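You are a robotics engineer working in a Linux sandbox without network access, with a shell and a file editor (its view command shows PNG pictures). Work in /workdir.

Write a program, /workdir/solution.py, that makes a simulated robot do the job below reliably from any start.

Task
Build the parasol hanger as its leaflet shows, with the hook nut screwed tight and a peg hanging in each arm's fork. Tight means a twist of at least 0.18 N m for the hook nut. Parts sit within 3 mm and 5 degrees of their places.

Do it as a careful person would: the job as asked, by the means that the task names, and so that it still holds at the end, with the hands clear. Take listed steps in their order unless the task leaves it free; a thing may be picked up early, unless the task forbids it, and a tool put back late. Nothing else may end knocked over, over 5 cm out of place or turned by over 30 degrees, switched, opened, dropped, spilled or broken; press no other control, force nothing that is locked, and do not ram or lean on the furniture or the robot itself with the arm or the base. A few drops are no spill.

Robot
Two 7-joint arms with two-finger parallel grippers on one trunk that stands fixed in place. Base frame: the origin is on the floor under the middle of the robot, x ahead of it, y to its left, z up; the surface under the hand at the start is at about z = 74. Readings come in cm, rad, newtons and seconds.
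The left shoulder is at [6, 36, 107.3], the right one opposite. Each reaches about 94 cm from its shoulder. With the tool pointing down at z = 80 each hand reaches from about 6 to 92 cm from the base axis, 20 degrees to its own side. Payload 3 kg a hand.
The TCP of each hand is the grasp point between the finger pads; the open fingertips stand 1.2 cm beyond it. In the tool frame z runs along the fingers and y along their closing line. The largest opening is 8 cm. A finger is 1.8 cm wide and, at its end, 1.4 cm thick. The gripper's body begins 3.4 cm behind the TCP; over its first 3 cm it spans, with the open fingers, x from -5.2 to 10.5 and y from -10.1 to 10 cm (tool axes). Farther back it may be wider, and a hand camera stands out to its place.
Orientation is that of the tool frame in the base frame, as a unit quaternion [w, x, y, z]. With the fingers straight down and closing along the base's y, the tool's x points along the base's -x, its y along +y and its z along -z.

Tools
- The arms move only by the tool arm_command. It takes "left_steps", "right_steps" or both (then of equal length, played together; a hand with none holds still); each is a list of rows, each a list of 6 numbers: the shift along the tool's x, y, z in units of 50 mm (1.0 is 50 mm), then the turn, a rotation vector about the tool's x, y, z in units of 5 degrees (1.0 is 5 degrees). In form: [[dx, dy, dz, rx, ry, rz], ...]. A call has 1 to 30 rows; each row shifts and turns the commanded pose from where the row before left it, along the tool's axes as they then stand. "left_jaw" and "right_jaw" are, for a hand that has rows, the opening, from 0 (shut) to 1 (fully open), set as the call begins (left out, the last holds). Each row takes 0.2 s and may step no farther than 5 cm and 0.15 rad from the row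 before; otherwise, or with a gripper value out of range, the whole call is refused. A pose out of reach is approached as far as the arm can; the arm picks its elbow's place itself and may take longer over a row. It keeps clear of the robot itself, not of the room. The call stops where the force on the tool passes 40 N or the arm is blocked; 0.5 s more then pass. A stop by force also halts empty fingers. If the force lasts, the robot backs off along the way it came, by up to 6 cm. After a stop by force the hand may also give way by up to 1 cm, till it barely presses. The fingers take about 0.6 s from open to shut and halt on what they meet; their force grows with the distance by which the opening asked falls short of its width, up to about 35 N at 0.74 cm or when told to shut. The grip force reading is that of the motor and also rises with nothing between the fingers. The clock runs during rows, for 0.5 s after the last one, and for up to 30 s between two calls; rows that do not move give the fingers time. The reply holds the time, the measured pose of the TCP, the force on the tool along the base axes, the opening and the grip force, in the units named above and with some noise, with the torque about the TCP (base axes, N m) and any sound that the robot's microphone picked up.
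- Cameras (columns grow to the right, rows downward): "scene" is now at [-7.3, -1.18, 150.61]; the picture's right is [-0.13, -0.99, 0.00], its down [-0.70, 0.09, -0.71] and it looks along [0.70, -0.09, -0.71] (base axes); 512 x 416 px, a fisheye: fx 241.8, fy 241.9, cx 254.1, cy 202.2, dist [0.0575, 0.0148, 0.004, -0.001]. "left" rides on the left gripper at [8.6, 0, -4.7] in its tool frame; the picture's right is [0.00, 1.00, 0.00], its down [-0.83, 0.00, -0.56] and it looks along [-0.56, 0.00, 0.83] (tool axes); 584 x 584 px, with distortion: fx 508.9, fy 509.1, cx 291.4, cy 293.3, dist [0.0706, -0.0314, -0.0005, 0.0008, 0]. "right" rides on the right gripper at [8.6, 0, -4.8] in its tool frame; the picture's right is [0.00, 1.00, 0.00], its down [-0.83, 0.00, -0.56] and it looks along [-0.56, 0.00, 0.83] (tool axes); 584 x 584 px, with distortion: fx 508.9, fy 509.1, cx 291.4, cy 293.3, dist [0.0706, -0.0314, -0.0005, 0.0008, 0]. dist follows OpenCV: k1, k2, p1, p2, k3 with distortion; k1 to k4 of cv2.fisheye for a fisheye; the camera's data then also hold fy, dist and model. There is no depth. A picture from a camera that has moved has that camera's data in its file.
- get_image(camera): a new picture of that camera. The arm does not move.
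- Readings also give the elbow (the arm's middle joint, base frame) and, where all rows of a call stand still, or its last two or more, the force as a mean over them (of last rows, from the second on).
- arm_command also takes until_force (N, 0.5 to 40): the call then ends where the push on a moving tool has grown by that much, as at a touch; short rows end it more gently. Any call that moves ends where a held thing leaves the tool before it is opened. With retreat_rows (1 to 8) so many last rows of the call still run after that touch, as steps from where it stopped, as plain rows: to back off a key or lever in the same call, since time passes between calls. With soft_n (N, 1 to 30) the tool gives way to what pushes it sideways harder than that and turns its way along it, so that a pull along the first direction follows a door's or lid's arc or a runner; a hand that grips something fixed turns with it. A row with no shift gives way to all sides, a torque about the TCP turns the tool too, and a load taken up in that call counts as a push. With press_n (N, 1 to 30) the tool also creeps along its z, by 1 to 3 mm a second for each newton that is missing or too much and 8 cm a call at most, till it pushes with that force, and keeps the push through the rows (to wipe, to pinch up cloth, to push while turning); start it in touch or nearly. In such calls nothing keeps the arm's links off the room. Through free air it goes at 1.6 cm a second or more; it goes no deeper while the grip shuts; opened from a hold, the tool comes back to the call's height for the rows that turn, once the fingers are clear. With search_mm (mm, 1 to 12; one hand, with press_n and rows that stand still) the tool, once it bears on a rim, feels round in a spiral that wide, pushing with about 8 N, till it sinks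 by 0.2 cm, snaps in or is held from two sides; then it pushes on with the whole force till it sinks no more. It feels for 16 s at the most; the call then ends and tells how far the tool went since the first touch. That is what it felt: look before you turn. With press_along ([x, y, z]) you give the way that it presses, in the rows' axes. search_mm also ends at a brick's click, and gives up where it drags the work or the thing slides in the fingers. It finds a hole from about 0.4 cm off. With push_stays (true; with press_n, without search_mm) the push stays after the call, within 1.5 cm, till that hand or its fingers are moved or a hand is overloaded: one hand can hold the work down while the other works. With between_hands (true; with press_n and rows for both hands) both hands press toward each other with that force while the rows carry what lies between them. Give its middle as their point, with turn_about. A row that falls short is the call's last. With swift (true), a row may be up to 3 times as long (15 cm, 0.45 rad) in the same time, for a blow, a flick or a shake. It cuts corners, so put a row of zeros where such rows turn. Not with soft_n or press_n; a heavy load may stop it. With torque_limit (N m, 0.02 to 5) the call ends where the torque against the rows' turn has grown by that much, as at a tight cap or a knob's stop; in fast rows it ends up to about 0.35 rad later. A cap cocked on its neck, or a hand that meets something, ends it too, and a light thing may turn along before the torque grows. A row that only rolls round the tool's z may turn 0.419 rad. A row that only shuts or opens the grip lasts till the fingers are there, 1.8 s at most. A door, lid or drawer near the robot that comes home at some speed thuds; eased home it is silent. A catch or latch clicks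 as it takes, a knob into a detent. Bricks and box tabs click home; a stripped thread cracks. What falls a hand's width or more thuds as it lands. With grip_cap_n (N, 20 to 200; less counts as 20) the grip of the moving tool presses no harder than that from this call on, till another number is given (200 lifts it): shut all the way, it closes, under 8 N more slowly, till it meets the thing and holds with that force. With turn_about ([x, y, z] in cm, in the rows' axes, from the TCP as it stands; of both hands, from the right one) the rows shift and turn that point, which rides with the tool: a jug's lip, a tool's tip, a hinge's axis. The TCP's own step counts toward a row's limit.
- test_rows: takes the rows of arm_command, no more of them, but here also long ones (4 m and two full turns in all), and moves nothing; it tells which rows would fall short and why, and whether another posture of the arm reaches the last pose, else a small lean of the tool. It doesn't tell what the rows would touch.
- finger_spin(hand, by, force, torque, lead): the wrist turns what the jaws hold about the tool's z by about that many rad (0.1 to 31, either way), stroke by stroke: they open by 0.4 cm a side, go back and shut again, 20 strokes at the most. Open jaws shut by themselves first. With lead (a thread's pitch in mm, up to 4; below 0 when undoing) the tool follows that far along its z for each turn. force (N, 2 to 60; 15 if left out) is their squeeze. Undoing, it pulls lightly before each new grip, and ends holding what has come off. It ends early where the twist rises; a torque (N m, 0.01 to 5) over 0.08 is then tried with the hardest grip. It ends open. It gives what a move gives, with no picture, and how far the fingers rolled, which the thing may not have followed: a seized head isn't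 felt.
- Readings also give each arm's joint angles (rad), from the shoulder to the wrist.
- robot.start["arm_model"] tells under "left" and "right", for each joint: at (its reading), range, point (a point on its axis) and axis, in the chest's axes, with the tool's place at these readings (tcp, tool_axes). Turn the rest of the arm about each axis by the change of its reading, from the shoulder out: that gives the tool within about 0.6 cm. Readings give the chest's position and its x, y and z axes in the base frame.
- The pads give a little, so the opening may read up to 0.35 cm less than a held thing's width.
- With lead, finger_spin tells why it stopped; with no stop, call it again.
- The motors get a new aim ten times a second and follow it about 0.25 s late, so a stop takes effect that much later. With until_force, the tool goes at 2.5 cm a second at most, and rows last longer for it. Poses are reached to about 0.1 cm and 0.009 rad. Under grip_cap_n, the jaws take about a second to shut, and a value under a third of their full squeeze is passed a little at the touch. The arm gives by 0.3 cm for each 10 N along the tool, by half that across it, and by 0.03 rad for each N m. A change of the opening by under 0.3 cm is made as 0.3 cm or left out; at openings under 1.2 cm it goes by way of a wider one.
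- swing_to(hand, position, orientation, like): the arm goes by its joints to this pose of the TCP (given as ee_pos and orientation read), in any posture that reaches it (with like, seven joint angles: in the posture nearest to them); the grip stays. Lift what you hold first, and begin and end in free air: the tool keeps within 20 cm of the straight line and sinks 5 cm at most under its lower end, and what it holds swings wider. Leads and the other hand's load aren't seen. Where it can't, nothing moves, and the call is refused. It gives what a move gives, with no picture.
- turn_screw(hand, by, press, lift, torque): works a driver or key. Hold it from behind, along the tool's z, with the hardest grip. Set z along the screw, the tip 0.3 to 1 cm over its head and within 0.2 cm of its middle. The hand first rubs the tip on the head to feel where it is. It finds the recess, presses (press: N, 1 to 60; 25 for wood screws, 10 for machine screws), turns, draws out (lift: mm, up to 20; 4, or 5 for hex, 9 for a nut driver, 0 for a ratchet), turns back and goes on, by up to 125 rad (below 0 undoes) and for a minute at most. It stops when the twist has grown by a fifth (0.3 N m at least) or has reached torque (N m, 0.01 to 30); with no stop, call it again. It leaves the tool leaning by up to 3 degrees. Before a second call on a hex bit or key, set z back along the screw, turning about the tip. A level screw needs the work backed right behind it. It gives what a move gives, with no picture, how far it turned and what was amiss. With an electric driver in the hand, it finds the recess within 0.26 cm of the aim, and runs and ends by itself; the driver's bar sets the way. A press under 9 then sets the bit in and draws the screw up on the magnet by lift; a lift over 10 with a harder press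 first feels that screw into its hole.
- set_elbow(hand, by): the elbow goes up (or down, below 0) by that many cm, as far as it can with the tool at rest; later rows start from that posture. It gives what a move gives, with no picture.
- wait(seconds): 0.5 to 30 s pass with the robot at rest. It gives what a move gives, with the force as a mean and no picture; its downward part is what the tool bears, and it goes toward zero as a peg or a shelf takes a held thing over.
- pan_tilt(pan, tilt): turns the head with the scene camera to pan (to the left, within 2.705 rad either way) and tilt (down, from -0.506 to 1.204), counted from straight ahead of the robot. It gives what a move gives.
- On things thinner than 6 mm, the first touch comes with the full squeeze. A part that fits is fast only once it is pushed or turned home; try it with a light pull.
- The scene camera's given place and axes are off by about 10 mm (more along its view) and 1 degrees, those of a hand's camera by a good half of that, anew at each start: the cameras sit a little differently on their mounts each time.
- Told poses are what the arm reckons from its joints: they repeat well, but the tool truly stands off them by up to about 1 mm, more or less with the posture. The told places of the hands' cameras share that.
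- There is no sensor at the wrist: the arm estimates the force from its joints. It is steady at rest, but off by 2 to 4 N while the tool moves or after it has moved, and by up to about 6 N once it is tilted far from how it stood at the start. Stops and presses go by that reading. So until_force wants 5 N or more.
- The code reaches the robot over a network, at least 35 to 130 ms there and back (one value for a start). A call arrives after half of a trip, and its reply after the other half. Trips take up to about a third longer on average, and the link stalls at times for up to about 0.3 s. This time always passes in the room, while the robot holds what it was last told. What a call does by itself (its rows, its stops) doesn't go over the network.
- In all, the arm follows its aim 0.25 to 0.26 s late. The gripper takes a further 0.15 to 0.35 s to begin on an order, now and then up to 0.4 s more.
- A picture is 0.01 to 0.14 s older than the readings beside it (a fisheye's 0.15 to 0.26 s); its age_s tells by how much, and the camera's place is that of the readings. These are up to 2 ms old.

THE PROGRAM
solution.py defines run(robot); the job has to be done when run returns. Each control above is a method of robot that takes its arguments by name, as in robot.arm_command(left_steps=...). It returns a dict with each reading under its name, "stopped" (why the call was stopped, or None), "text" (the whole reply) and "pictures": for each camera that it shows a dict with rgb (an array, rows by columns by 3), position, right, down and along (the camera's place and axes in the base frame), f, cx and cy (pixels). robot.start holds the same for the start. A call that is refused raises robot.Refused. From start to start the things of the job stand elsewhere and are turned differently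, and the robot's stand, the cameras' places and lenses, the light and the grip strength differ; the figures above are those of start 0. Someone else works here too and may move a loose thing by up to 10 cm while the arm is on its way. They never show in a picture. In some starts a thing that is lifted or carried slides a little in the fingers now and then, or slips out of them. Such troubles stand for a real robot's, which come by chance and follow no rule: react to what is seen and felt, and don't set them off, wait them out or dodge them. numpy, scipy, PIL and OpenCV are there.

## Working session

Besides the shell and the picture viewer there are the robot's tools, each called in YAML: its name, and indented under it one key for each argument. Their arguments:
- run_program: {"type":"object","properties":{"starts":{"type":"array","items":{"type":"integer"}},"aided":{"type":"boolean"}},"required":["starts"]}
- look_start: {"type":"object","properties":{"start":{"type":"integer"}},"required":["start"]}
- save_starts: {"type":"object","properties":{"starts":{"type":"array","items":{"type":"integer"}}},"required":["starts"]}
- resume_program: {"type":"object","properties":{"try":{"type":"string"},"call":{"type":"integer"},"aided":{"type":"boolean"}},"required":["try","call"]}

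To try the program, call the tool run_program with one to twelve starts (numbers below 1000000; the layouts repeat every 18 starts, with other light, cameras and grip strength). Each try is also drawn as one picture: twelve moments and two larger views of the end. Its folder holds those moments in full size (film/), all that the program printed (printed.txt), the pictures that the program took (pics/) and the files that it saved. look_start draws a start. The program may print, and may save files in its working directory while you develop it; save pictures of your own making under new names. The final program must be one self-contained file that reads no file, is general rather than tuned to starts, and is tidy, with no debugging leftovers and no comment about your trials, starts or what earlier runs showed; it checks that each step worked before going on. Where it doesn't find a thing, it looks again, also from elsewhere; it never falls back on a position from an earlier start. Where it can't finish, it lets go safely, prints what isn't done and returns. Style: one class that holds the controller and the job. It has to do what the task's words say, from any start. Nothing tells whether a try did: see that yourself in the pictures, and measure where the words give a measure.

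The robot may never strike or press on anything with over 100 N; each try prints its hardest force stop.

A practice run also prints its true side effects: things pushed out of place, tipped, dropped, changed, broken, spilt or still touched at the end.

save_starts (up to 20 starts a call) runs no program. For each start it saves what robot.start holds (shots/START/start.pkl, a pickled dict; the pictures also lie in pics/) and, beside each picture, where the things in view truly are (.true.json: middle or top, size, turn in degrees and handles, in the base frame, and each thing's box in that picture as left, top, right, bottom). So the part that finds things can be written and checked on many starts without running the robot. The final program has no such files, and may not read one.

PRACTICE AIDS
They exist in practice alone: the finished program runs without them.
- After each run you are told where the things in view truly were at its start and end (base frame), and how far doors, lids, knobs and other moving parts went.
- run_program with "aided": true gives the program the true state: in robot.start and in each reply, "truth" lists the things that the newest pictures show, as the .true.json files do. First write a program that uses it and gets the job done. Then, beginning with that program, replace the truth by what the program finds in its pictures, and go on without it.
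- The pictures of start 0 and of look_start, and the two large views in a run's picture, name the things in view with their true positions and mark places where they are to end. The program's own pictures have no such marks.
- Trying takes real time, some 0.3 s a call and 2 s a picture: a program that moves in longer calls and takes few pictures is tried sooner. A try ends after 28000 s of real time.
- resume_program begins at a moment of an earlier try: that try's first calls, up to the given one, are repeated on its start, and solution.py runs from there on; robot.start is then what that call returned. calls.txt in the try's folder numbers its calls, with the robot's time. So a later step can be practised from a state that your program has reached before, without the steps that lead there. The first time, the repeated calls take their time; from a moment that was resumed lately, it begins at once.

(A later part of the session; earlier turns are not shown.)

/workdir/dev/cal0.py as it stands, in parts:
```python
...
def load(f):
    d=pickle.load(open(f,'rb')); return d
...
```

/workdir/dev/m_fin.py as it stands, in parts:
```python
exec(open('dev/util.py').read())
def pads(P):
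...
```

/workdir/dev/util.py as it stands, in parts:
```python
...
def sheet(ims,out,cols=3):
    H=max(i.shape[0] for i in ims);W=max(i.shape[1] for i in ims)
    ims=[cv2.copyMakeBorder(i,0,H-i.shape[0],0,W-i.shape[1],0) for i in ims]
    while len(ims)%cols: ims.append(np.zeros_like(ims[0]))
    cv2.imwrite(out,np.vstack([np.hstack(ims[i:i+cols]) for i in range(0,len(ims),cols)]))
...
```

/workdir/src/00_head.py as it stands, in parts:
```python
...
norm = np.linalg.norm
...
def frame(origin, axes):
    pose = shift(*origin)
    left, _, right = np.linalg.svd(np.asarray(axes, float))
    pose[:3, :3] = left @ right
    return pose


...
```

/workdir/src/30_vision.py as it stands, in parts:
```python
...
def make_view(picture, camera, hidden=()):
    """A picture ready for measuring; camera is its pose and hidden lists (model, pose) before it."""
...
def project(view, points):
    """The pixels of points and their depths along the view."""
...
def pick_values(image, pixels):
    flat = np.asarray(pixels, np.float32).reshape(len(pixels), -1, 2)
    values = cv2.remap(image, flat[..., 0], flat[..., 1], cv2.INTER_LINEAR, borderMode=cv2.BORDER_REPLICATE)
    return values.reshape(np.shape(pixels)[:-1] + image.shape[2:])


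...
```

View /workdir/v/a.png

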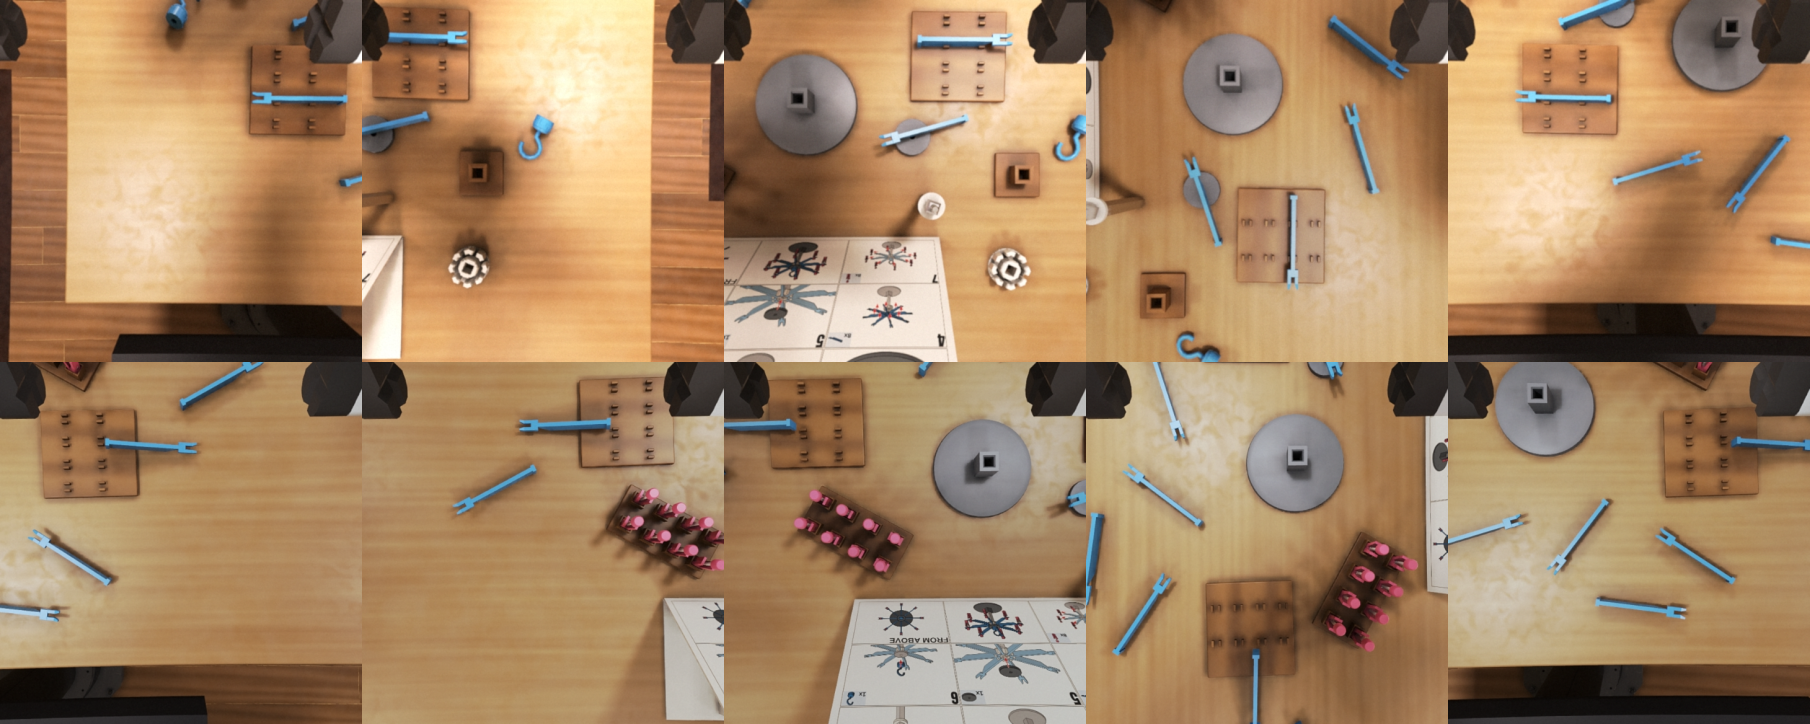

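run_program:
  starts: [2,3,4,5,6,7,8,9]
  aided: true

```text
start 2: the program ran to its end; ended at 91 s after 61 calls; force stops 0; side effects: none; picture: runs/009_start2/film.png
truly, at the start (base frame, cm): parasol post middle [74.3, 32.9, 83.9], turned 103.0 degrees; parasol hub middle [84.2, 28.6, 75.2], turned -103.0 degrees; locking disc middle [73.4, 16.9, 74.4], turned -179.0 degrees; parasol arm middle [39.0, 22.2, 75.1], turned 13.0 degrees; hanging peg middle [73.5, -15.7, 78.6], turned -97.0 degrees; parasol arm middle [38.8, 7.1, 75.1], turned 150.0 degrees; hanging peg middle [73.1, -19.9, 78.6], turned -97.0 degrees; parasol arm middle [75.8, 8.5, 74.7], turned -113.0 degrees; hanging peg middle [72.6, -24.1, 78.6], turned -97.0 degrees; parasol arm middle [62.1, 31.2, 75.1], turned -79.0 degrees; hanging peg middle [72.1, -28.2, 78.6], turned -97.0 degrees; parasol arm middle [38.7, -1.3, 75.1], turned -7.0 degrees; hanging peg middle [77.9, -16.2, 78.6], turned -97.0 degrees; parasol arm middle [40.3, -25.5, 74.7], turned -114.0 degrees; hanging peg middle [77.4, -20.4, 78.6], turned -97.0 degrees; parasol arm middle [54.1, -24.0, 75.9], turned -84.0 degrees
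truly, at the end (base frame, cm): parasol post middle [74.3, 32.9, 83.9], turned 103.0 degrees; parasol hub middle [84.2, 28.6, 75.2], turned -103.0 degrees; locking disc middle [73.4, 16.9, 74.4], turned -179.0 degrees; parasol arm middle [39.0, 22.2, 75.1], turned 13.0 degrees; hanging peg middle [73.5, -15.7, 78.6], turned -97.0 degrees; parasol arm middle [38.8, 7.1, 75.1], turned 150.0 degrees; hanging peg middle [73.1, -19.9, 78.6], turned -97.0 degrees; parasol arm middle [75.8, 8.5, 74.7], turned -113.0 degrees; hanging peg middle [72.6, -24.1, 78.6], turned -97.0 degrees; parasol arm middle [62.1, 31.2, 75.1], turned -79.0 degrees; hanging peg middle [72.1, -28.2, 78.6], turned -97.0 degrees; parasol arm middle [38.7, -1.3, 75.1], turned -7.0 degrees; hanging peg middle [77.9, -16.2, 78.6], turned -97.0 degrees; parasol arm middle [40.3, -25.5, 74.7], turned -114.0 degrees; hanging peg middle [77.4, -20.4, 78.6], turned -97.0 degrees; parasol arm middle [54.1, -24.0, 75.9], turned -84.0 degrees

start 3: the program ran to its end; ended at 86 s after 61 calls; force stops 0; side effects: none; picture: runs/009_start3/film.png
truly, at the start (base frame, cm): parasol post middle [73.6, 37.1, 83.1], turned -153.0 degrees; parasol hub middle [50.3, 14.2, 75.2], turned -150.0 degrees; locking disc middle [85.1, -0.5, 74.4], turned -133.0 degrees; parasol arm middle [88.0, 3.9, 75.1], turned -74.0 degrees; hanging peg middle [77.0, -21.4, 78.6], turned -89.0 degrees; parasol arm middle [90.3, 25.8, 75.1], turned 105.0 degrees; hanging peg middle [77.0, -25.6, 78.6], turned -89.0 degrees; parasol arm middle [66.6, 8.5, 75.1], turned 172.0 degrees; hanging peg middle [77.1, -29.8, 78.6], turned -89.0 degrees; parasol arm middle [79.7, 17.6, 75.1], turned -150.0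 degrees; hanging peg middle [77.1, -34.0, 78.6], turned -89.0 degrees; parasol arm middle [70.4, -37.3, 75.9], turned -105.0 degrees; hanging peg middle [81.4, -21.4, 78.6], turned -89.0 degrees; parasol arm middle [62.9, -32.1, 75.9], turned -89.0 degrees; hanging peg middle [81.4, -25.6, 78.6], turned -89.0 degrees; parasol arm middle [48.0, 0.7, 75.1], turned 20.0 degrees
truly, at the end (base frame, cm): parasol post middle [73.6, 37.1, 83.1], turned -153.0 degrees; parasol hub middle [50.3, 14.2, 75.2], turned -150.0 degrees; locking disc middle [85.1, -0.5, 74.4], turned -133.0 degrees; parasol arm middle [88.0, 3.9, 75.1], turned -74.0 degrees; hanging peg middle [77.0, -21.4, 78.6], turned -89.0 degrees; parasol arm middle [90.3, 25.8, 75.1], turned 105.0 degrees; hanging peg middle [77.0, -25.6, 78.6], turned -89.0 degrees; parasol arm middle [66.6, 8.5, 75.1], turned 172.0 degrees; hanging peg middle [77.1, -29.8, 78.6], turned -89.0 degrees; parasol arm middle [79.7, 17.6, 75.1], turned -150.0 degrees; hanging peg middle [77.1, -34.0, 78.6], turned -89.0 degrees; parasol arm middle [70.4, -37.3, 75.9], turned -105.0 degrees; hanging peg middle [81.4, -21.4, 78.6], turned -89.0 degrees; parasol arm middle [62.9, -32.1, 75.9], turned -89.0 degrees; hanging peg middle [81.4, -25.6, 78.6], turned -89.0 degrees; parasol arm middle [48.0, 0.7, 75.1], turned 20.0 degrees

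start 4: the program ran to its end; ended at 88 s after 61 calls; force stops 0; side effects: none; picture: runs/009_start4/film.png
truly, at the start (base frame, cm): parasol post middle [77.9, 33.7, 83.1], turned 132.0 degrees; parasol hub middle [70.5, 24.7, 75.2], turned -114.0 degrees; locking disc middle [76.8, 1.0, 74.4], turned -95.0 degrees; parasol arm middle [55.7, 18.8, 75.1], turned 21.0 degrees; hanging peg middle [79.0, -32.5, 78.6], turned -82.0 degrees; parasol arm middle [79.8, 7.4, 75.4], turned 70.0 degrees; hanging peg middle [79.5, -36.6, 78.6], turned -82.0 degrees; parasol arm middle [82.0, -3.0, 75.1], turned -8.0 degrees; hanging peg middle [80.1, -40.8, 78.6], turned -82.0 degrees; parasol arm middle [43.1, -2.9, 75.1], turned 54.0 degrees; hanging peg middle [80.7, -45.0, 78.6], turned -82.0 degrees; parasol arm middle [90.8, -54.9, 75.1], turned 22.0 degrees; hanging peg middle [83.3, -31.9, 78.6], turned -82.0 degrees; parasol arm middle [70.0, -25.7, 75.1], turned 10.0 degrees; hanging peg middle [83.9, -36.0, 78.6], turned -82.0 degrees; parasol arm middle [47.4, -17.7, 75.1], turned -131.0 degrees
truly, at the end (base frame, cm): parasol post middle [77.9, 33.7, 83.1], turned 132.0 degrees; parasol hub middle [70.5, 24.7, 75.2], turned -114.0 degrees; locking disc middle [76.8, 1.0, 74.4], turned -95.0 degrees; parasol arm middle [55.7, 18.8, 75.1], turned 21.0 degrees; hanging peg middle [79.0, -32.5, 78.6], turned -82.0 degrees; parasol arm middle [79.8, 7.4, 75.4], turned 70.0 degrees; hanging peg middle [79.5, -36.6, 78.6], turned -82.0 degrees; parasol arm middle [82.0, -3.0, 75.1], turned -8.0 degrees; hanging peg middle [80.1, -40.8, 78.6], turned -82.0 degrees; parasol arm middle [43.1, -2.9, 75.1], turned 54.0 degrees; hanging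 peg middle [80.7, -45.0, 78.6], turned -82.0 degrees; parasol arm middle [90.8, -54.9, 75.1], turned 22.0 degrees; hanging peg middle [83.3, -31.9, 78.6], turned -82.0 degrees; parasol arm middle [70.0, -25.7, 75.1], turned 10.0 degrees; hanging peg middle [83.9, -36.0, 78.6], turned -82.0 degrees; parasol arm middle [47.4, -17.7, 75.1], turned -131.0 degrees

start 5: the program ran to its end; ended at 88 s after 61 calls; force stops 0; side effects: none; picture: runs/009_start5/film.png
truly, at the start (base frame, cm): parasol post middle [86.9, 26.3, 83.1], turned -11.0 degrees; parasol hub middle [49.0, 33.0, 75.2], turned 171.0 degrees; locking disc middle [69.6, 16.0, 74.4], turned -137.0 degrees; parasol arm middle [28.9, 11.2, 75.1], turned -134.0 degrees; hanging peg middle [71.4, -24.7, 78.6], turned -94.0 degrees; parasol arm middle [49.5, -2.6, 75.1], turned 84.0 degrees; hanging peg middle [71.2, -28.9, 78.6], turned -94.0 degrees; parasol arm middle [70.6, 9.3, 75.1], turned 2.0 degrees; hanging peg middle [70.9, -33.1, 78.6], turned -94.0 degrees; parasol arm middle [43.7, -7.5, 75.1], turned 81.0 degrees; hanging peg middle [70.6, -37.3, 78.6], turned -94.0 degrees; parasol arm middle [38.9, -37.3, 75.1], turned -137.0 degrees; hanging peg middle [75.8, -25.0, 78.6], turned -94.0 degrees; parasol arm middle [39.5, -20.8, 75.1], turned 24.0 degrees; hanging peg middle [75.6, -29.2, 78.6], turned -94.0 degrees; parasol arm middle [71.8, -5.5, 75.1], turned 90.0 degrees
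truly, at the end (base frame, cm): parasol post middle [86.9, 26.3, 83.1], turned -11.0 degrees; parasol hub middle [49.0, 33.0, 75.2], turned 171.0 degrees; locking disc middle [69.6, 16.0, 74.4], turned -137.0 degrees; parasol arm middle [28.9, 11.2, 75.1], turned -134.0 degrees; hanging peg middle [71.4, -24.7, 78.6], turned -94.0 degrees; parasol arm middle [49.5, -2.6, 75.1], turned 84.0 degrees; hanging peg middle [71.2, -28.9, 78.6], turned -94.0 degrees; parasol arm middle [70.6, 9.3, 75.1], turned 2.0 degrees; hanging peg middle [70.9, -33.1, 78.6], turned -94.0 degrees; parasol arm middle [43.7, -7.5, 75.1], turned 81.0 degrees; hanging peg middle [70.6, -37.3, 78.6], turned -94.0 degrees; parasol arm middle [38.9, -37.3, 75.1], turned -137.0 degrees; hanging peg middle [75.8, -25.0, 78.6], turned -94.0 degrees; parasol arm middle [39.5, -20.8, 75.1], turned 24.0 degrees; hanging peg middle [75.6, -29.2, 78.6], turned -94.0 degrees; parasol arm middle [71.8, -5.5, 75.1], turned 90.0 degrees

start 6: the program ran to its end; ended at 88 s after 61 calls; force stops 0; side effects: none; picture: runs/009_start6/film.png
truly, at the start (base frame, cm): parasol post middle [85.5, 23.8, 83.1], turned 62.0 degrees; parasol hub middle [71.0, 17.4, 75.2], turned -40.0 degrees; locking disc middle [56.0, 36.8, 74.4], turned -10.0 degrees; parasol arm middle [42.3, 16.0, 75.1], turned -17.0 degrees; hanging peg middle [65.3, -15.9, 78.6], turned -92.0 degrees; parasol arm middle [52.9, 31.2, 75.1], turned 3.0 degrees; hanging peg middle [65.2, -20.1, 78.6], turned -92.0 degrees; parasol arm middle [55.4, 20.2, 75.9], turned 87.0 degrees; hanging peg middle [65.1, -24.3, 78.6], turned -92.0 degrees; parasol arm middle [36.1, -1.7, 75.1], turned 41.0 degrees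; hanging peg middle [65.0, -28.5, 78.6], turned -92.0 degrees; parasol arm middle [56.0, -33.6, 75.9], turned 104.0 degrees; hanging peg middle [69.7, -16.1, 78.6], turned -92.0 degrees; parasol arm middle [74.7, -48.7, 75.1], turned -64.0 degrees; hanging peg middle [69.6, -20.3, 78.6], turned -92.0 degrees; parasol arm middle [45.9, -11.1, 75.1], turned 98.0 degrees
truly, at the end (base frame, cm): parasol post middle [85.5, 23.8, 83.1], turned 62.0 degrees; parasol hub middle [71.0, 17.4, 75.2], turned -40.0 degrees; locking disc middle [56.0, 36.8, 74.4], turned -10.0 degrees; parasol arm middle [42.3, 16.0, 75.1], turned -17.0 degrees; hanging peg middle [65.3, -15.9, 78.6], turned -92.0 degrees; parasol arm middle [52.9, 31.2, 75.1], turned 3.0 degrees; hanging peg middle [65.2, -20.1, 78.6], turned -92.0 degrees; parasol arm middle [55.4, 20.2, 75.9], turned 87.0 degrees; hanging peg middle [65.1, -24.3, 78.6], turned -92.0 degrees; parasol arm middle [36.1, -1.7, 75.1], turned 41.0 degrees; hanging peg middle [65.0, -28.5, 78.6], turned -92.0 degrees; parasol arm middle [56.0, -33.6, 75.9], turned 104.0 degrees; hanging peg middle [69.7, -16.1, 78.6], turned -92.0 degrees; parasol arm middle [74.7, -48.7, 75.1], turned -64.0 degrees; hanging peg middle [69.6, -20.3, 78.6], turned -92.0 degrees; parasol arm middle [45.9, -11.1, 75.1], turned 98.0 degrees

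start 7: the program ran to its end; ended at 87 s after 61 calls; force stops 0; side effects: none; picture: runs/009_start7/film.png
truly, at the start (base frame, cm): parasol post middle [76.4, 18.7, 83.1], turned -77.0 degrees; parasol hub middle [55.2, 42.2, 75.2], turned 6.0 degrees; locking disc middle [84.2, 22.6, 74.4], turned -66.0 degrees; parasol arm middle [52.5, 5.2, 75.1], turned -100.0 degrees; hanging peg middle [72.7, -16.9, 78.6], turned -89.0 degrees; parasol arm middle [48.6, 26.3, 75.9], turned 68.0 degrees; hanging peg middle [72.7, -21.1, 78.6], turned -89.0 degrees; parasol arm middle [68.5, 13.0, 75.1], turned 176.0 degrees; hanging peg middle [72.8, -25.3, 78.6], turned -89.0 degrees; parasol arm middle [55.3, 23.6, 75.9], turned 68.0 degrees; hanging peg middle [72.8, -29.5, 78.6], turned -89.0 degrees; parasol arm middle [44.0, -26.3, 75.1], turned 59.0 degrees; hanging peg middle [77.1, -16.8, 78.6], turned -89.0 degrees; parasol arm middle [77.6, -37.1, 75.1], turned -172.0 degrees; hanging peg middle [77.1, -21.0, 78.6], turned -89.0 degrees; parasol arm middle [42.2, 5.8, 75.1], turned -77.0 degrees
truly, at the end (base frame, cm): parasol post middle [76.4, 18.7, 83.1], turned -77.0 degrees; parasol hub middle [55.2, 42.2, 75.2], turned 6.0 degrees; locking disc middle [84.2, 22.6, 74.4], turned -66.0 degrees; parasol arm middle [52.5, 5.2, 75.1], turned -100.0 degrees; hanging peg middle [72.7, -16.9, 78.6], turned -89.0 degrees; parasol arm middle [48.6, 26.3, 75.9], turned 68.0 degrees; hanging peg middle [72.7, -21.1, 78.6], turned -89.0 degrees; parasol arm middle [68.5, 13.0, 75.1], turned 176.0 degrees; hanging peg middle [72.8, -25.3, 78.6], turned -89.0 degrees; parasol arm middle [55.3, 23.6, 75.9], turned 68.0 degrees;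 hanging peg middle [72.8, -29.5, 78.6], turned -89.0 degrees; parasol arm middle [44.0, -26.3, 75.1], turned 59.0 degrees; hanging peg middle [77.1, -16.8, 78.6], turned -89.0 degrees; parasol arm middle [77.6, -37.1, 75.1], turned -172.0 degrees; hanging peg middle [77.1, -21.0, 78.6], turned -89.0 degrees; parasol arm middle [42.2, 5.8, 75.1], turned -77.0 degrees

start 8: the program ran to its end; ended at 85 s after 61 calls; force stops 0; side effects: none; picture: runs/009_start8/film.png
truly, at the start (base frame, cm): parasol post middle [56.5, 41.2, 83.1], turned 116.0 degrees; parasol hub middle [77.2, 16.4, 75.2], turned -68.0 degrees; locking disc middle [45.9, 5.2, 74.4], turned -56.0 degrees; parasol arm middle [61.6, 14.0, 75.1], turned 4.0 degrees; hanging peg middle [70.9, -20.2, 78.6], turned -64.0 degrees; parasol arm middle [44.4, 22.8, 75.1], turned 55.0 degrees; hanging peg middle [72.8, -24.0, 78.6], turned -64.0 degrees; parasol arm middle [62.1, 27.0, 75.9], turned 98.0 degrees; hanging peg middle [74.6, -27.7, 78.6], turned -64.0 degrees; parasol arm middle [81.3, 41.8, 75.1], turned -2.0 degrees; hanging peg middle [76.4, -31.5, 78.6], turned -64.0 degrees; parasol arm middle [51.2, -12.6, 75.1], turned -8.0 degrees; hanging peg middle [74.9, -18.3, 78.6], turned -64.0 degrees; parasol arm middle [44.9, -4.4, 75.1], turned -161.0 degrees; hanging peg middle [76.7, -22.0, 78.6], turned -64.0 degrees; parasol arm middle [58.9, -37.3, 75.1], turned 36.0 degrees
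truly, at the end (base frame, cm): parasol post middle [56.5, 41.2, 83.1], turned 116.0 degrees; parasol hub middle [77.2, 16.4, 75.2], turned -68.0 degrees; locking disc middle [45.9, 5.2, 74.4], turned -56.0 degrees; parasol arm middle [61.6, 14.0, 75.1], turned 4.0 degrees; hanging peg middle [70.9, -20.2, 78.6], turned -64.0 degrees; parasol arm middle [44.4, 22.8, 75.1], turned 55.0 degrees; hanging peg middle [72.8, -24.0, 78.6], turned -64.0 degrees; parasol arm middle [62.1, 27.0, 75.9], turned 98.0 degrees; hanging peg middle [74.6, -27.7, 78.6], turned -64.0 degrees; parasol arm middle [81.3, 41.8, 75.1], turned -2.0 degrees; hanging peg middle [76.4, -31.5, 78.6], turned -64.0 degrees; parasol arm middle [51.2, -12.6, 75.1], turned -8.0 degrees; hanging peg middle [74.9, -18.3, 78.6], turned -64.0 degrees; parasol arm middle [44.9, -4.4, 75.1], turned -161.0 degrees; hanging peg middle [76.7, -22.0, 78.6], turned -64.0 degrees; parasol arm middle [58.9, -37.3, 75.1], turned 36.0 degrees

start 9: the program ran to its end; ended at 85 s after 61 calls; force stops 0; side effects: none; picture: runs/009_start9/film.png
truly, at the start (base frame, cm): parasol post middle [80.7, 28.2, 83.1], turned -111.0 degrees; parasol hub middle [70.9, 23.6, 75.2], turned 33.0 degrees; locking disc middle [88.0, 37.7, 74.4], turned -145.0 degrees; parasol arm middle [60.6, 35.5, 75.9], turned 176.0 degrees; hanging peg middle [72.4, -9.5, 78.6], turned -80.0 degrees; parasol arm middle [61.4, 42.2, 75.1], turned -176.0 degrees; hanging peg middle [73.1, -13.6, 78.6], turned -80.0 degrees; parasol arm middle [80.4, 5.4, 75.1], turned -94.0 degrees; hanging peg middle [73.8, -17.8, 78.6], turned -80.0 degrees; parasol arm middle [36.2, 34.0, 75.1], turned 118.0 degrees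; hanging peg middle [74.5, -21.9, 78.6], turned -80.0 degrees; parasol arm middle [52.8, -23.5, 75.9], turned -85.0 degrees; hanging peg middle [76.7, -8.7, 78.6], turned -80.0 degrees; parasol arm middle [44.4, 15.5, 75.1], turned 162.0 degrees; hanging peg middle [77.4, -12.9, 78.6], turned -80.0 degrees; parasol arm middle [76.6, 9.8, 75.1], turned -92.0 degrees
truly, at the end (base frame, cm): parasol post middle [80.7, 28.2, 83.1], turned -111.0 degrees; parasol hub middle [70.9, 23.6, 75.2], turned 33.0 degrees; locking disc middle [88.0, 37.7, 74.4], turned -145.0 degrees; parasol arm middle [60.6, 35.5, 75.9], turned 176.0 degrees; hanging peg middle [72.4, -9.5, 78.6], turned -80.0 degrees; parasol arm middle [61.4, 42.2, 75.1], turned -176.0 degrees; hanging peg middle [73.1, -13.6, 78.6], turned -80.0 degrees; parasol arm middle [80.4, 5.4, 75.1], turned -94.0 degrees; hanging peg middle [73.8, -17.8, 78.6], turned -80.0 degrees; parasol arm middle [36.2, 34.0, 75.1], turned 118.0 degrees; hanging peg middle [74.5, -21.9, 78.6], turned -80.0 degrees; parasol arm middle [52.8, -23.5, 75.9], turned -85.0 degrees; hanging peg middle [76.7, -8.7, 78.6], turned -80.0 degrees; parasol arm middle [44.4, 15.5, 75.1], turned 162.0 degrees; hanging peg middle [77.4, -12.9, 78.6], turned -80.0 degrees; parasol arm middle [76.6, 9.8, 75.1], turned -92.0 degrees
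```

run_program:
  starts: [10,11,12,13,14,15,16,17]
  aided: true

```text
start 10: the program ran to its end; ended at 90 s after 61 calls; force stops 0; side effects: none; picture: runs/010_start10/film.png
truly, at the start (base frame, cm): parasol post middle [73.0, 24.6, 83.1], turned -42.0 degrees; parasol hub middle [37.3, 18.5, 75.2], turned -90.0 degrees; locking disc middle [76.2, 6.1, 74.4], turned 83.0 degrees; parasol arm middle [37.6, 34.6, 75.1], turned 10.0 degrees; hanging peg middle [68.2, -17.9, 78.6], turned -71.0 degrees; parasol arm middle [45.5, 27.8, 75.4], turned -178.0 degrees; hanging peg middle [69.6, -21.9, 78.6], turned -71.0 degrees; parasol arm middle [82.2, 31.5, 75.1], turned 15.0 degrees; hanging peg middle [70.9, -25.8, 78.6], turned -71.0 degrees; parasol arm middle [37.2, 3.8, 75.1], turned -100.0 degrees; hanging peg middle [72.3, -29.8, 78.6], turned -71.0 degrees; parasol arm middle [42.9, 6.4, 75.1], turned -96.0 degrees; hanging peg middle [72.4, -16.5, 78.6], turned -71.0 degrees; parasol arm middle [47.2, -24.3, 75.9], turned 111.0 degrees; hanging peg middle [73.7, -20.4, 78.6], turned -71.0 degrees; parasol arm middle [47.4, -15.9, 75.9], turned -67.0 degrees
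truly, at the end (base frame, cm): parasol post middle [73.0, 24.6, 83.1], turned -42.0 degrees; parasol hub middle [37.3, 18.5, 75.2], turned -90.0 degrees; locking disc middle [76.2, 6.1, 74.4], turned 83.0 degrees; parasol arm middle [37.6, 34.6, 75.1], turned 10.0 degrees; hanging peg middle [68.2, -17.9, 78.6], turned -71.0 degrees; parasol arm middle [45.5, 27.8, 75.4], turned -178.0 degrees; hanging peg middle [69.6, -21.9, 78.6], turned -71.0 degrees; parasol arm middle [82.2, 31.5, 75.1], turned 15.0 degrees; hanging peg middle [70.9, -25.8, 78.6], turned -71.0 degrees; parasol arm middle [37.2, 3.8, 75.1], turned -100.0 degrees; hanging peg middle [72.3, -29.8, 78.6], turned -71.0 degrees; parasol arm middle [42.9, 6.4, 75.1], turned -96.0 degrees; hanging peg middle [72.4, -16.5, 78.6], turned -71.0 degrees; parasol arm middle [47.2, -24.3, 75.9], turned 111.0 degrees; hanging peg middle [73.7, -20.4, 78.6], turned -71.0 degrees; parasol arm middle [47.4, -15.9, 75.9], turned -67.0 degrees

start 11: the program ran to its end; ended at 89 s after 61 calls; force stops 0; side effects: none; picture: runs/010_start11/film.png
truly, at the start (base frame, cm): parasol post middle [75.6, 17.5, 83.1], turned 82.0 degrees; parasol hub middle [41.4, 25.8, 75.2], turned -109.0 degrees; locking disc middle [74.4, -6.1, 74.4], turned -6.0 degrees; parasol arm middle [67.2, 25.1, 75.4], turned 18.0 degrees; hanging peg middle [72.1, -20.8, 78.6], turned -95.0 degrees; parasol arm middle [75.4, 6.0, 75.1], turned -65.0 degrees; hanging peg middle [71.8, -24.9, 78.6], turned -95.0 degrees; parasol arm middle [58.4, 40.6, 75.4], turned 67.0 degrees; hanging peg middle [71.4, -29.1, 78.6], turned -95.0 degrees; parasol arm middle [40.0, 6.2, 75.1], turned -55.0 degrees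; hanging peg middle [71.0, -33.3, 78.6], turned -95.0 degrees; parasol arm middle [48.0, -20.0, 75.9], turned 76.0 degrees; hanging peg middle [76.5, -21.1, 78.6], turned -95.0 degrees; parasol arm middle [57.3, -32.1, 75.9], turned -37.0 degrees; hanging peg middle [76.1, -25.3, 78.6], turned -95.0 degrees; parasol arm middle [60.8, -10.6, 75.1], turned -10.0 degrees
truly, at the end (base frame, cm): parasol post middle [75.6, 17.5, 83.1], turned 82.0 degrees; parasol hub middle [41.4, 25.8, 75.2], turned -109.0 degrees; locking disc middle [74.4, -6.1, 74.4], turned -6.0 degrees; parasol arm middle [67.2, 25.1, 75.4], turned 18.0 degrees; hanging peg middle [72.1, -20.8, 78.6], turned -95.0 degrees; parasol arm middle [75.4, 6.0, 75.1], turned -65.0 degrees; hanging peg middle [71.8, -24.9, 78.6], turned -95.0 degrees; parasol arm middle [58.4, 40.6, 75.4], turned 67.0 degrees; hanging peg middle [71.4, -29.1, 78.6], turned -95.0 degrees; parasol arm middle [40.0, 6.2, 75.1], turned -55.0 degrees; hanging peg middle [71.0, -33.3, 78.6], turned -95.0 degrees; parasol arm middle [48.0, -20.0, 75.9], turned 76.0 degrees; hanging peg middle [76.5, -21.1, 78.6], turned -95.0 degrees; parasol arm middle [57.3, -32.1, 75.9], turned -37.0 degrees; hanging peg middle [76.1, -25.3, 78.6], turned -95.0 degrees; parasol arm middle [60.8, -10.6, 75.1], turned -10.0 degrees

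start 12: the program ran to its end; ended at 87 s after 61 calls; force stops 0; side effects: none; picture: runs/010_start12/film.png
truly, at the start (base frame, cm): parasol post middle [79.4, 35.1, 83.1], turned -17.0 degrees; parasol hub middle [75.1, -10.5, 75.2], turned -89.0 degrees; locking disc middle [62.8, 29.0, 74.4], turned 150.0 degrees; parasol arm middle [46.0, 12.1, 75.9], turned 105.0 degrees; hanging peg middle [67.3, -24.8, 78.6], turned -102.0 degrees; parasol arm middle [37.1, -1.0, 75.1], turned -27.0 degrees; hanging peg middle [66.4, -28.9, 78.6], turned -102.0 degrees; parasol arm middle [55.3, 25.8, 75.9], turned 52.0 degrees; hanging peg middle [65.5, -33.0, 78.6], turned -102.0 degrees; parasol arm middle [58.3, 11.6, 75.4], turned -6.0 degrees; hanging peg middle [64.6, -37.1, 78.6], turned -102.0 degrees; parasol arm middle [35.2, -38.9, 75.1], turned -9.0 degrees; hanging peg middle [71.6, -25.7, 78.6], turned -102.0 degrees; parasol arm middle [78.3, -31.4, 75.1], turned 82.0 degrees; hanging peg middle [70.7, -29.8, 78.6], turned -102.0 degrees; parasol arm middle [53.4, -37.6, 75.9], turned -85.0 degrees
truly, at the end (base frame, cm): parasol post middle [79.4, 35.1, 83.1], turned -17.0 degrees; parasol hub middle [75.1, -10.5, 75.2], turned -89.0 degrees; locking disc middle [62.8, 29.0, 74.4], turned 150.0 degrees; parasol arm middle [46.0, 12.1, 75.9], turned 105.0 degrees; hanging peg middle [67.3, -24.8, 78.6], turned -102.0 degrees; parasol arm middle [37.1, -1.0, 75.1], turned -27.0 degrees; hanging peg middle [66.4, -28.9, 78.6], turned -102.0 degrees; parasol arm middle [55.3, 25.8, 75.9], turned 52.0 degrees; hanging peg middle [65.5, -33.0, 78.6], turned -102.0 degrees; parasol arm middle [58.3, 11.6, 75.4], turned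 -6.0 degrees; hanging peg middle [64.6, -37.1, 78.6], turned -102.0 degrees; parasol arm middle [35.2, -38.9, 75.1], turned -9.0 degrees; hanging peg middle [71.6, -25.7, 78.6], turned -102.0 degrees; parasol arm middle [78.3, -31.4, 75.1], turned 82.0 degrees; hanging peg middle [70.7, -29.8, 78.6], turned -102.0 degrees; parasol arm middle [53.4, -37.6, 75.9], turned -85.0 degrees

start 13: the program ran to its end; ended at 83 s after 61 calls; force stops 0; side effects: none; picture: runs/010_start13/film.png
truly, at the start (base frame, cm): parasol post middle [81.2, 3.1, 83.1], turned -178.0 degrees; parasol hub middle [65.3, 28.8, 75.2], turned 5.0 degrees; locking disc middle [91.5, 24.0, 74.4], turned -138.0 degrees; parasol arm middle [52.2, 3.6, 75.1], turned -176.0 degrees; hanging peg middle [77.6, -28.6, 78.6], turned -80.0 degrees; parasol arm middle [78.7, 13.3, 75.1], turned 10.0 degrees; hanging peg middle [78.3, -32.8, 78.6], turned -80.0 degrees; parasol arm middle [65.3, 15.1, 75.9], turned 90.0 degrees; hanging peg middle [79.0, -36.9, 78.6], turned -80.0 degrees; parasol arm middle [53.2, -8.7, 75.1], turned 9.0 degrees; hanging peg middle [79.7, -41.0, 78.6], turned -80.0 degrees; parasol arm middle [59.4, -35.7, 75.9], turned 89.0 degrees; hanging peg middle [81.9, -27.9, 78.6], turned -80.0 degrees; parasol arm middle [40.4, -24.5, 75.1], turned 105.0 degrees; hanging peg middle [82.6, -32.0, 78.6], turned -80.0 degrees; parasol arm middle [67.7, -33.8, 75.9], turned -132.0 degrees
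truly, at the end (base frame, cm): parasol post middle [81.2, 3.1, 83.1], turned -178.0 degrees; parasol hub middle [65.3, 28.8, 75.2], turned 5.0 degrees; locking disc middle [91.5, 24.0, 74.4], turned -138.0 degrees; parasol arm middle [52.2, 3.6, 75.1], turned -176.0 degrees; hanging peg middle [77.6, -28.6, 78.6], turned -80.0 degrees; parasol arm middle [78.7, 13.3, 75.1], turned 10.0 degrees; hanging peg middle [78.3, -32.8, 78.6], turned -80.0 degrees; parasol arm middle [65.3, 15.1, 75.9], turned 90.0 degrees; hanging peg middle [79.0, -36.9, 78.6], turned -80.0 degrees; parasol arm middle [53.2, -8.7, 75.1], turned 9.0 degrees; hanging peg middle [79.7, -41.0, 78.6], turned -80.0 degrees; parasol arm middle [59.4, -35.7, 75.9], turned 89.0 degrees; hanging peg middle [81.9, -27.9, 78.6], turned -80.0 degrees; parasol arm middle [40.4, -24.5, 75.1], turned 105.0 degrees; hanging peg middle [82.6, -32.0, 78.6], turned -80.0 degrees; parasol arm middle [67.7, -33.8, 75.9], turned -132.0 degrees

start 14: the program ran to its end; ended at 87 s after 61 calls; force stops 0; side effects: none; picture: runs/010_start14/film.png
truly, at the start (base frame, cm): parasol post middle [70.4, 7.7, 83.1], turned 153.0 degrees; parasol hub middle [46.0, 1.3, 75.2], turned -1.0 degrees; locking disc middle [73.9, -4.6, 74.4], turned -9.0 degrees; parasol arm middle [39.6, 28.4, 75.1], turned 29.0 degrees; hanging peg middle [69.5, -20.3, 78.6], turned -108.0 degrees; parasol arm middle [33.3, 7.1, 75.1], turned -144.0 degrees; hanging peg middle [68.1, -24.2, 78.6], turned -108.0 degrees; parasol arm middle [49.4, 29.0, 75.8], turned -86.0 degrees; hanging peg middle [66.8, -28.2, 78.6], turned -108.0 degrees; parasol arm middle [58.9, 8.0, 75.1], turned -177.0 degrees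; hanging peg middle [65.5, -32.2, 78.6], turned -108.0 degrees; parasol arm middle [35.1, -8.6, 75.1], turned 170.0 degrees; hanging peg middle [73.6, -21.6, 78.6], turned -108.0 degrees; parasol arm middle [38.4, -23.6, 75.1], turned 119.0 degrees; hanging peg middle [72.3, -25.6, 78.6], turned -108.0 degrees; parasol arm middle [55.1, -25.7, 75.9], turned -95.0 degrees
truly, at the end (base frame, cm): parasol post middle [70.4, 7.7, 83.1], turned 153.0 degrees; parasol hub middle [46.0, 1.3, 75.2], turned -1.0 degrees; locking disc middle [73.9, -4.6, 74.4], turned -9.0 degrees; parasol arm middle [39.6, 28.4, 75.1], turned 29.0 degrees; hanging peg middle [69.5, -20.3, 78.6], turned -108.0 degrees; parasol arm middle [33.3, 7.1, 75.1], turned -144.0 degrees; hanging peg middle [68.1, -24.2, 78.6], turned -108.0 degrees; parasol arm middle [49.4, 29.0, 75.8], turned -86.0 degrees; hanging peg middle [66.8, -28.2, 78.6], turned -108.0 degrees; parasol arm middle [58.9, 8.0, 75.1], turned -177.0 degrees; hanging peg middle [65.5, -32.2, 78.6], turned -108.0 degrees; parasol arm middle [35.1, -8.6, 75.1], turned 170.0 degrees; hanging peg middle [73.6, -21.6, 78.6], turned -108.0 degrees; parasol arm middle [38.4, -23.6, 75.1], turned 119.0 degrees; hanging peg middle [72.3, -25.6, 78.6], turned -108.0 degrees; parasol arm middle [55.1, -25.7, 75.9], turned -95.0 degrees

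start 15: the program ran to its end; ended at 86 s after 61 calls; force stops 0; side effects: none; picture: runs/010_start15/film.png
truly, at the start (base frame, cm): parasol post middle [65.9, 26.5, 83.1], turned -136.0 degrees; parasol hub middle [84.2, 30.5, 75.2], turned -42.0 degrees; locking disc middle [44.2, 4.3, 74.4], turned -83.0 degrees; parasol arm middle [47.5, 31.4, 75.9], turned 86.0 degrees; hanging peg middle [71.8, -8.1, 78.6], turned -85.0 degrees; parasol arm middle [57.2, 18.1, 75.1], turned -5.0 degrees; hanging peg middle [72.2, -12.3, 78.6], turned -85.0 degrees; parasol arm middle [38.9, 22.9, 75.1], turned 58.0 degrees; hanging peg middle [72.6, -16.5, 78.6], turned -85.0 degrees; parasol arm middle [58.2, 30.7, 75.9], turned 86.0 degrees; hanging peg middle [72.9, -20.7, 78.6], turned -85.0 degrees; parasol arm middle [46.3, -32.5, 75.1], turned -161.0 degrees; hanging peg middle [76.2, -7.7, 78.6], turned -85.0 degrees; parasol arm middle [43.9, 11.8, 75.1], turned 179.0 degrees; hanging peg middle [76.6, -11.9, 78.6], turned -85.0 degrees; parasol arm middle [34.4, -7.7, 75.1], turned -119.0 degrees
truly, at the end (base frame, cm): parasol post middle [65.9, 26.5, 83.1], turned -136.0 degrees; parasol hub middle [84.2, 30.5, 75.2], turned -42.0 degrees; locking disc middle [44.2, 4.3, 74.4], turned -83.0 degrees; parasol arm middle [47.5, 31.4, 75.9], turned 86.0 degrees; hanging peg middle [71.8, -8.1, 78.6], turned -85.0 degrees; parasol arm middle [57.2, 18.1, 75.1], turned -5.0 degrees; hanging peg middle [72.2, -12.3, 78.6], turned -85.0 degrees; parasol arm middle [38.9, 22.9, 75.1], turned 58.0 degrees; hanging peg middle [72.6, -16.5, 78.6], turned -85.0 degrees; parasol arm middle [58.2, 30.7, 75.9], turned 86.0 degrees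; hanging peg middle [72.9, -20.7, 78.6], turned -85.0 degrees; parasol arm middle [46.3, -32.5, 75.1], turned -161.0 degrees; hanging peg middle [76.2, -7.7, 78.6], turned -85.0 degrees; parasol arm middle [43.9, 11.8, 75.1], turned 179.0 degrees; hanging peg middle [76.6, -11.9, 78.6], turned -85.0 degrees; parasol arm middle [34.4, -7.7, 75.1], turned -119.0 degrees

start 16: the program ran to its end; ended at 86 s after 61 calls; force stops 0; side effects: none; picture: runs/010_start16/film.png
truly, at the start (base frame, cm): parasol post middle [73.7, 30.1, 83.1], turned -20.0 degrees; parasol hub middle [66.0, 45.5, 75.2], turned 7.0 degrees; locking disc middle [71.1, 21.0, 74.4], turned -94.0 degrees; parasol arm middle [33.4, 13.6, 75.1], turned 118.0 degrees; hanging peg middle [76.7, -8.4, 78.6], turned -94.0 degrees; parasol arm middle [80.5, 9.6, 75.1], turned -68.0 degrees; hanging peg middle [76.4, -12.6, 78.6], turned -94.0 degrees; parasol arm middle [54.4, 38.9, 75.6], turned 93.0 degrees; hanging peg middle [76.1, -16.8, 78.6], turned -94.0 degrees; parasol arm middle [46.6, 9.7, 75.1], turned -122.0 degrees; hanging peg middle [75.9, -21.0, 78.6], turned -94.0 degrees; parasol arm middle [43.9, -6.5, 75.1], turned 126.0 degrees; hanging peg middle [81.1, -8.7, 78.6], turned -94.0 degrees; parasol arm middle [61.2, -8.7, 75.9], turned 154.0 degrees; hanging peg middle [80.8, -12.9, 78.6], turned -94.0 degrees; parasol arm middle [68.6, -21.1, 75.9], turned -109.0 degrees
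truly, at the end (base frame, cm): parasol post middle [73.7, 30.1, 83.1], turned -20.0 degrees; parasol hub middle [66.0, 45.5, 75.2], turned 7.0 degrees; locking disc middle [71.1, 21.0, 74.4], turned -94.0 degrees; parasol arm middle [33.4, 13.6, 75.1], turned 118.0 degrees; hanging peg middle [76.7, -8.4, 78.6], turned -94.0 degrees; parasol arm middle [80.5, 9.6, 75.1], turned -68.0 degrees; hanging peg middle [76.4, -12.6, 78.6], turned -94.0 degrees; parasol arm middle [54.4, 38.9, 75.6], turned 93.0 degrees; hanging peg middle [76.1, -16.8, 78.6], turned -94.0 degrees; parasol arm middle [46.6, 9.7, 75.1], turned -122.0 degrees; hanging peg middle [75.9, -21.0, 78.6], turned -94.0 degrees; parasol arm middle [43.9, -6.5, 75.1], turned 126.0 degrees; hanging peg middle [81.1, -8.7, 78.6], turned -94.0 degrees; parasol arm middle [61.2, -8.7, 75.9], turned 154.0 degrees; hanging peg middle [80.8, -12.9, 78.6], turned -94.0 degrees; parasol arm middle [68.6, -21.1, 75.9], turned -109.0 degrees

start 17: the program ran to its end; ended at 90 s after 61 calls; force stops 0; side effects: none; picture: runs/010_start17/film.png
truly, at the start (base frame, cm): parasol post middle [63.5, 32.2, 83.1], turned 176.0 degrees; parasol hub middle [79.3, 19.9, 75.2], turned -96.0 degrees; locking disc middle [71.1, 12.5, 74.4], turned -85.0 degrees; parasol arm middle [36.0, 20.8, 75.1], turned 173.0 degrees; hanging peg middle [70.7, -25.1, 78.6], turned -87.0 degrees; parasol arm middle [46.6, -12.5, 75.1], turned 1.0 degrees; hanging peg middle [70.9, -29.3, 78.6], turned -87.0 degrees; parasol arm middle [50.6, -2.1, 75.1], turned 88.0 degrees; hanging peg middle [71.1, -33.5, 78.6], turned -87.0 degrees; parasol arm middle [46.9, 23.7, 75.1], turned -85.0 degrees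; hanging peg middle [71.3, -37.7, 78.6], turned -87.0 degrees; parasol arm middle [37.6, -22.1, 75.1], turned 171.0 degrees; hanging peg middle [75.1, -24.9, 78.6], turned -87.0 degrees; parasol arm middle [57.1, -29.6, 75.9], turned -91.0 degrees; hanging peg middle [75.3, -29.1, 78.6], turned -87.0 degrees; parasol arm middle [87.2, -36.1, 75.1], turned -5.0 degrees
truly, at the end (base frame, cm): parasol post middle [63.5, 32.2, 83.1], turned 176.0 degrees; parasol hub middle [79.3, 19.9, 75.2], turned -96.0 degrees; locking disc middle [71.1, 12.5, 74.4], turned -85.0 degrees; parasol arm middle [36.0, 20.8, 75.1], turned 173.0 degrees; hanging peg middle [70.7, -25.1, 78.6], turned -87.0 degrees; parasol arm middle [46.6, -12.5, 75.1], turned 1.0 degrees; hanging peg middle [70.9, -29.3, 78.6], turned -87.0 degrees; parasol arm middle [50.6, -2.1, 75.1], turned 88.0 degrees; hanging peg middle [71.1, -33.5, 78.6], turned -87.0 degrees; parasol arm middle [46.9, 23.7, 75.1], turned -85.0 degrees; hanging peg middle [71.3, -37.7, 78.6], turned -87.0 degrees; parasol arm middle [37.6, -22.1, 75.1], turned 171.0 degrees; hanging peg middle [75.1, -24.9, 78.6], turned -87.0 degrees; parasol arm middle [57.1, -29.6, 75.9], turned -91.0 degrees; hanging peg middle [75.3, -29.1, 78.6], turned -87.0 degrees; parasol arm middle [87.2, -36.1, 75.1], turned -5.0 degrees
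```

```bash
cd /workdir; ls runs; grep -h -E "real|refused" runs/009*/log.txt runs/010*/log.txt | tr '\n' ' '; du -sh runs; df -h . | tail -1
```

```text
002_start0
003_start0
004_start14
005_start14
006_start14
007_start14
008_start0
008_start1
009_start2
009_start3
009_start4
009_start5
009_start6
009_start7
009_start8
009_start9
010_start10
010_start11
010_start12
010_start13
010_start14
010_start15
010_start16
010_start17
real 78.51939058303833 real 80.969398021698 real 85.49926447868347 real 85.713308095932 real 78.72117304801941 real 83.80306363105774 real 74.74609732627869 real 77.28616547584534 real 82.31800603866577 real 77.78205847740173 real 75.42845749855042 real 83.28728985786438 real 86.03390455245972 real 75.6936297416687 real 85.31610918045044 real 77.21027374267578 855M	runs
/dev/vda        252G  2.3G   79G   3% /
```

```bash
cd /workdir
cat > dev/data.py <<'E'
def survey_of(s):
    f=[g for g in glob.glob(f'/workdir/runs/0*_start{s}/survey.pkl')][0]
    d=pickle.load(open(f,'rb')); T={}
    for v in d['views']+[dict(truth=d['start']['truth'])]:
        for t in v['truth']: T[(t['name'],tuple(t['centre']))]=t
    d['things']=list(T.values()); return d
def camof(p): return frame(p['position'],np.column_stack([p['right'],p['down'],p['along']]))
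E
cat > dev/t.py <<'E'
exec(open('dev/util.py').read()); exec(open('dev/data.py').read())
ims=[]
g=np.stack(np.meshgrid(np.arange(100,20,-.27),np.arange(60,-66,-.27),[74.8],indexing='ij'),-1)[:,:,0]
for s in range(18):
    d=survey_of(s); best=np.full(g.shape[:2],1e9); out=np.zeros(g.shape,np.uint8)
    for v in d['views']:
        if v['name'][0]!='s': continue
        w=make_view(v['pic'],camof(v['pic'])); px,dp=project(w,g.reshape(-1,3)); px=px.reshape(*g.shape[:2],2)
        r=norm(px-292,axis=-1); k=r<best; best[k]=r[k]; out[k]=pick_values(v['pic']['rgb'],px)[k]
    out=np.ascontiguousarray(out[...,::-1]); cv2.putText(out,str(s),(5,25),0,.9,(0,255,255),2); ims.append(out)
sheet(ims,'v/a.png',4)
E
python dev/t.py
```

```text
(no output)
```

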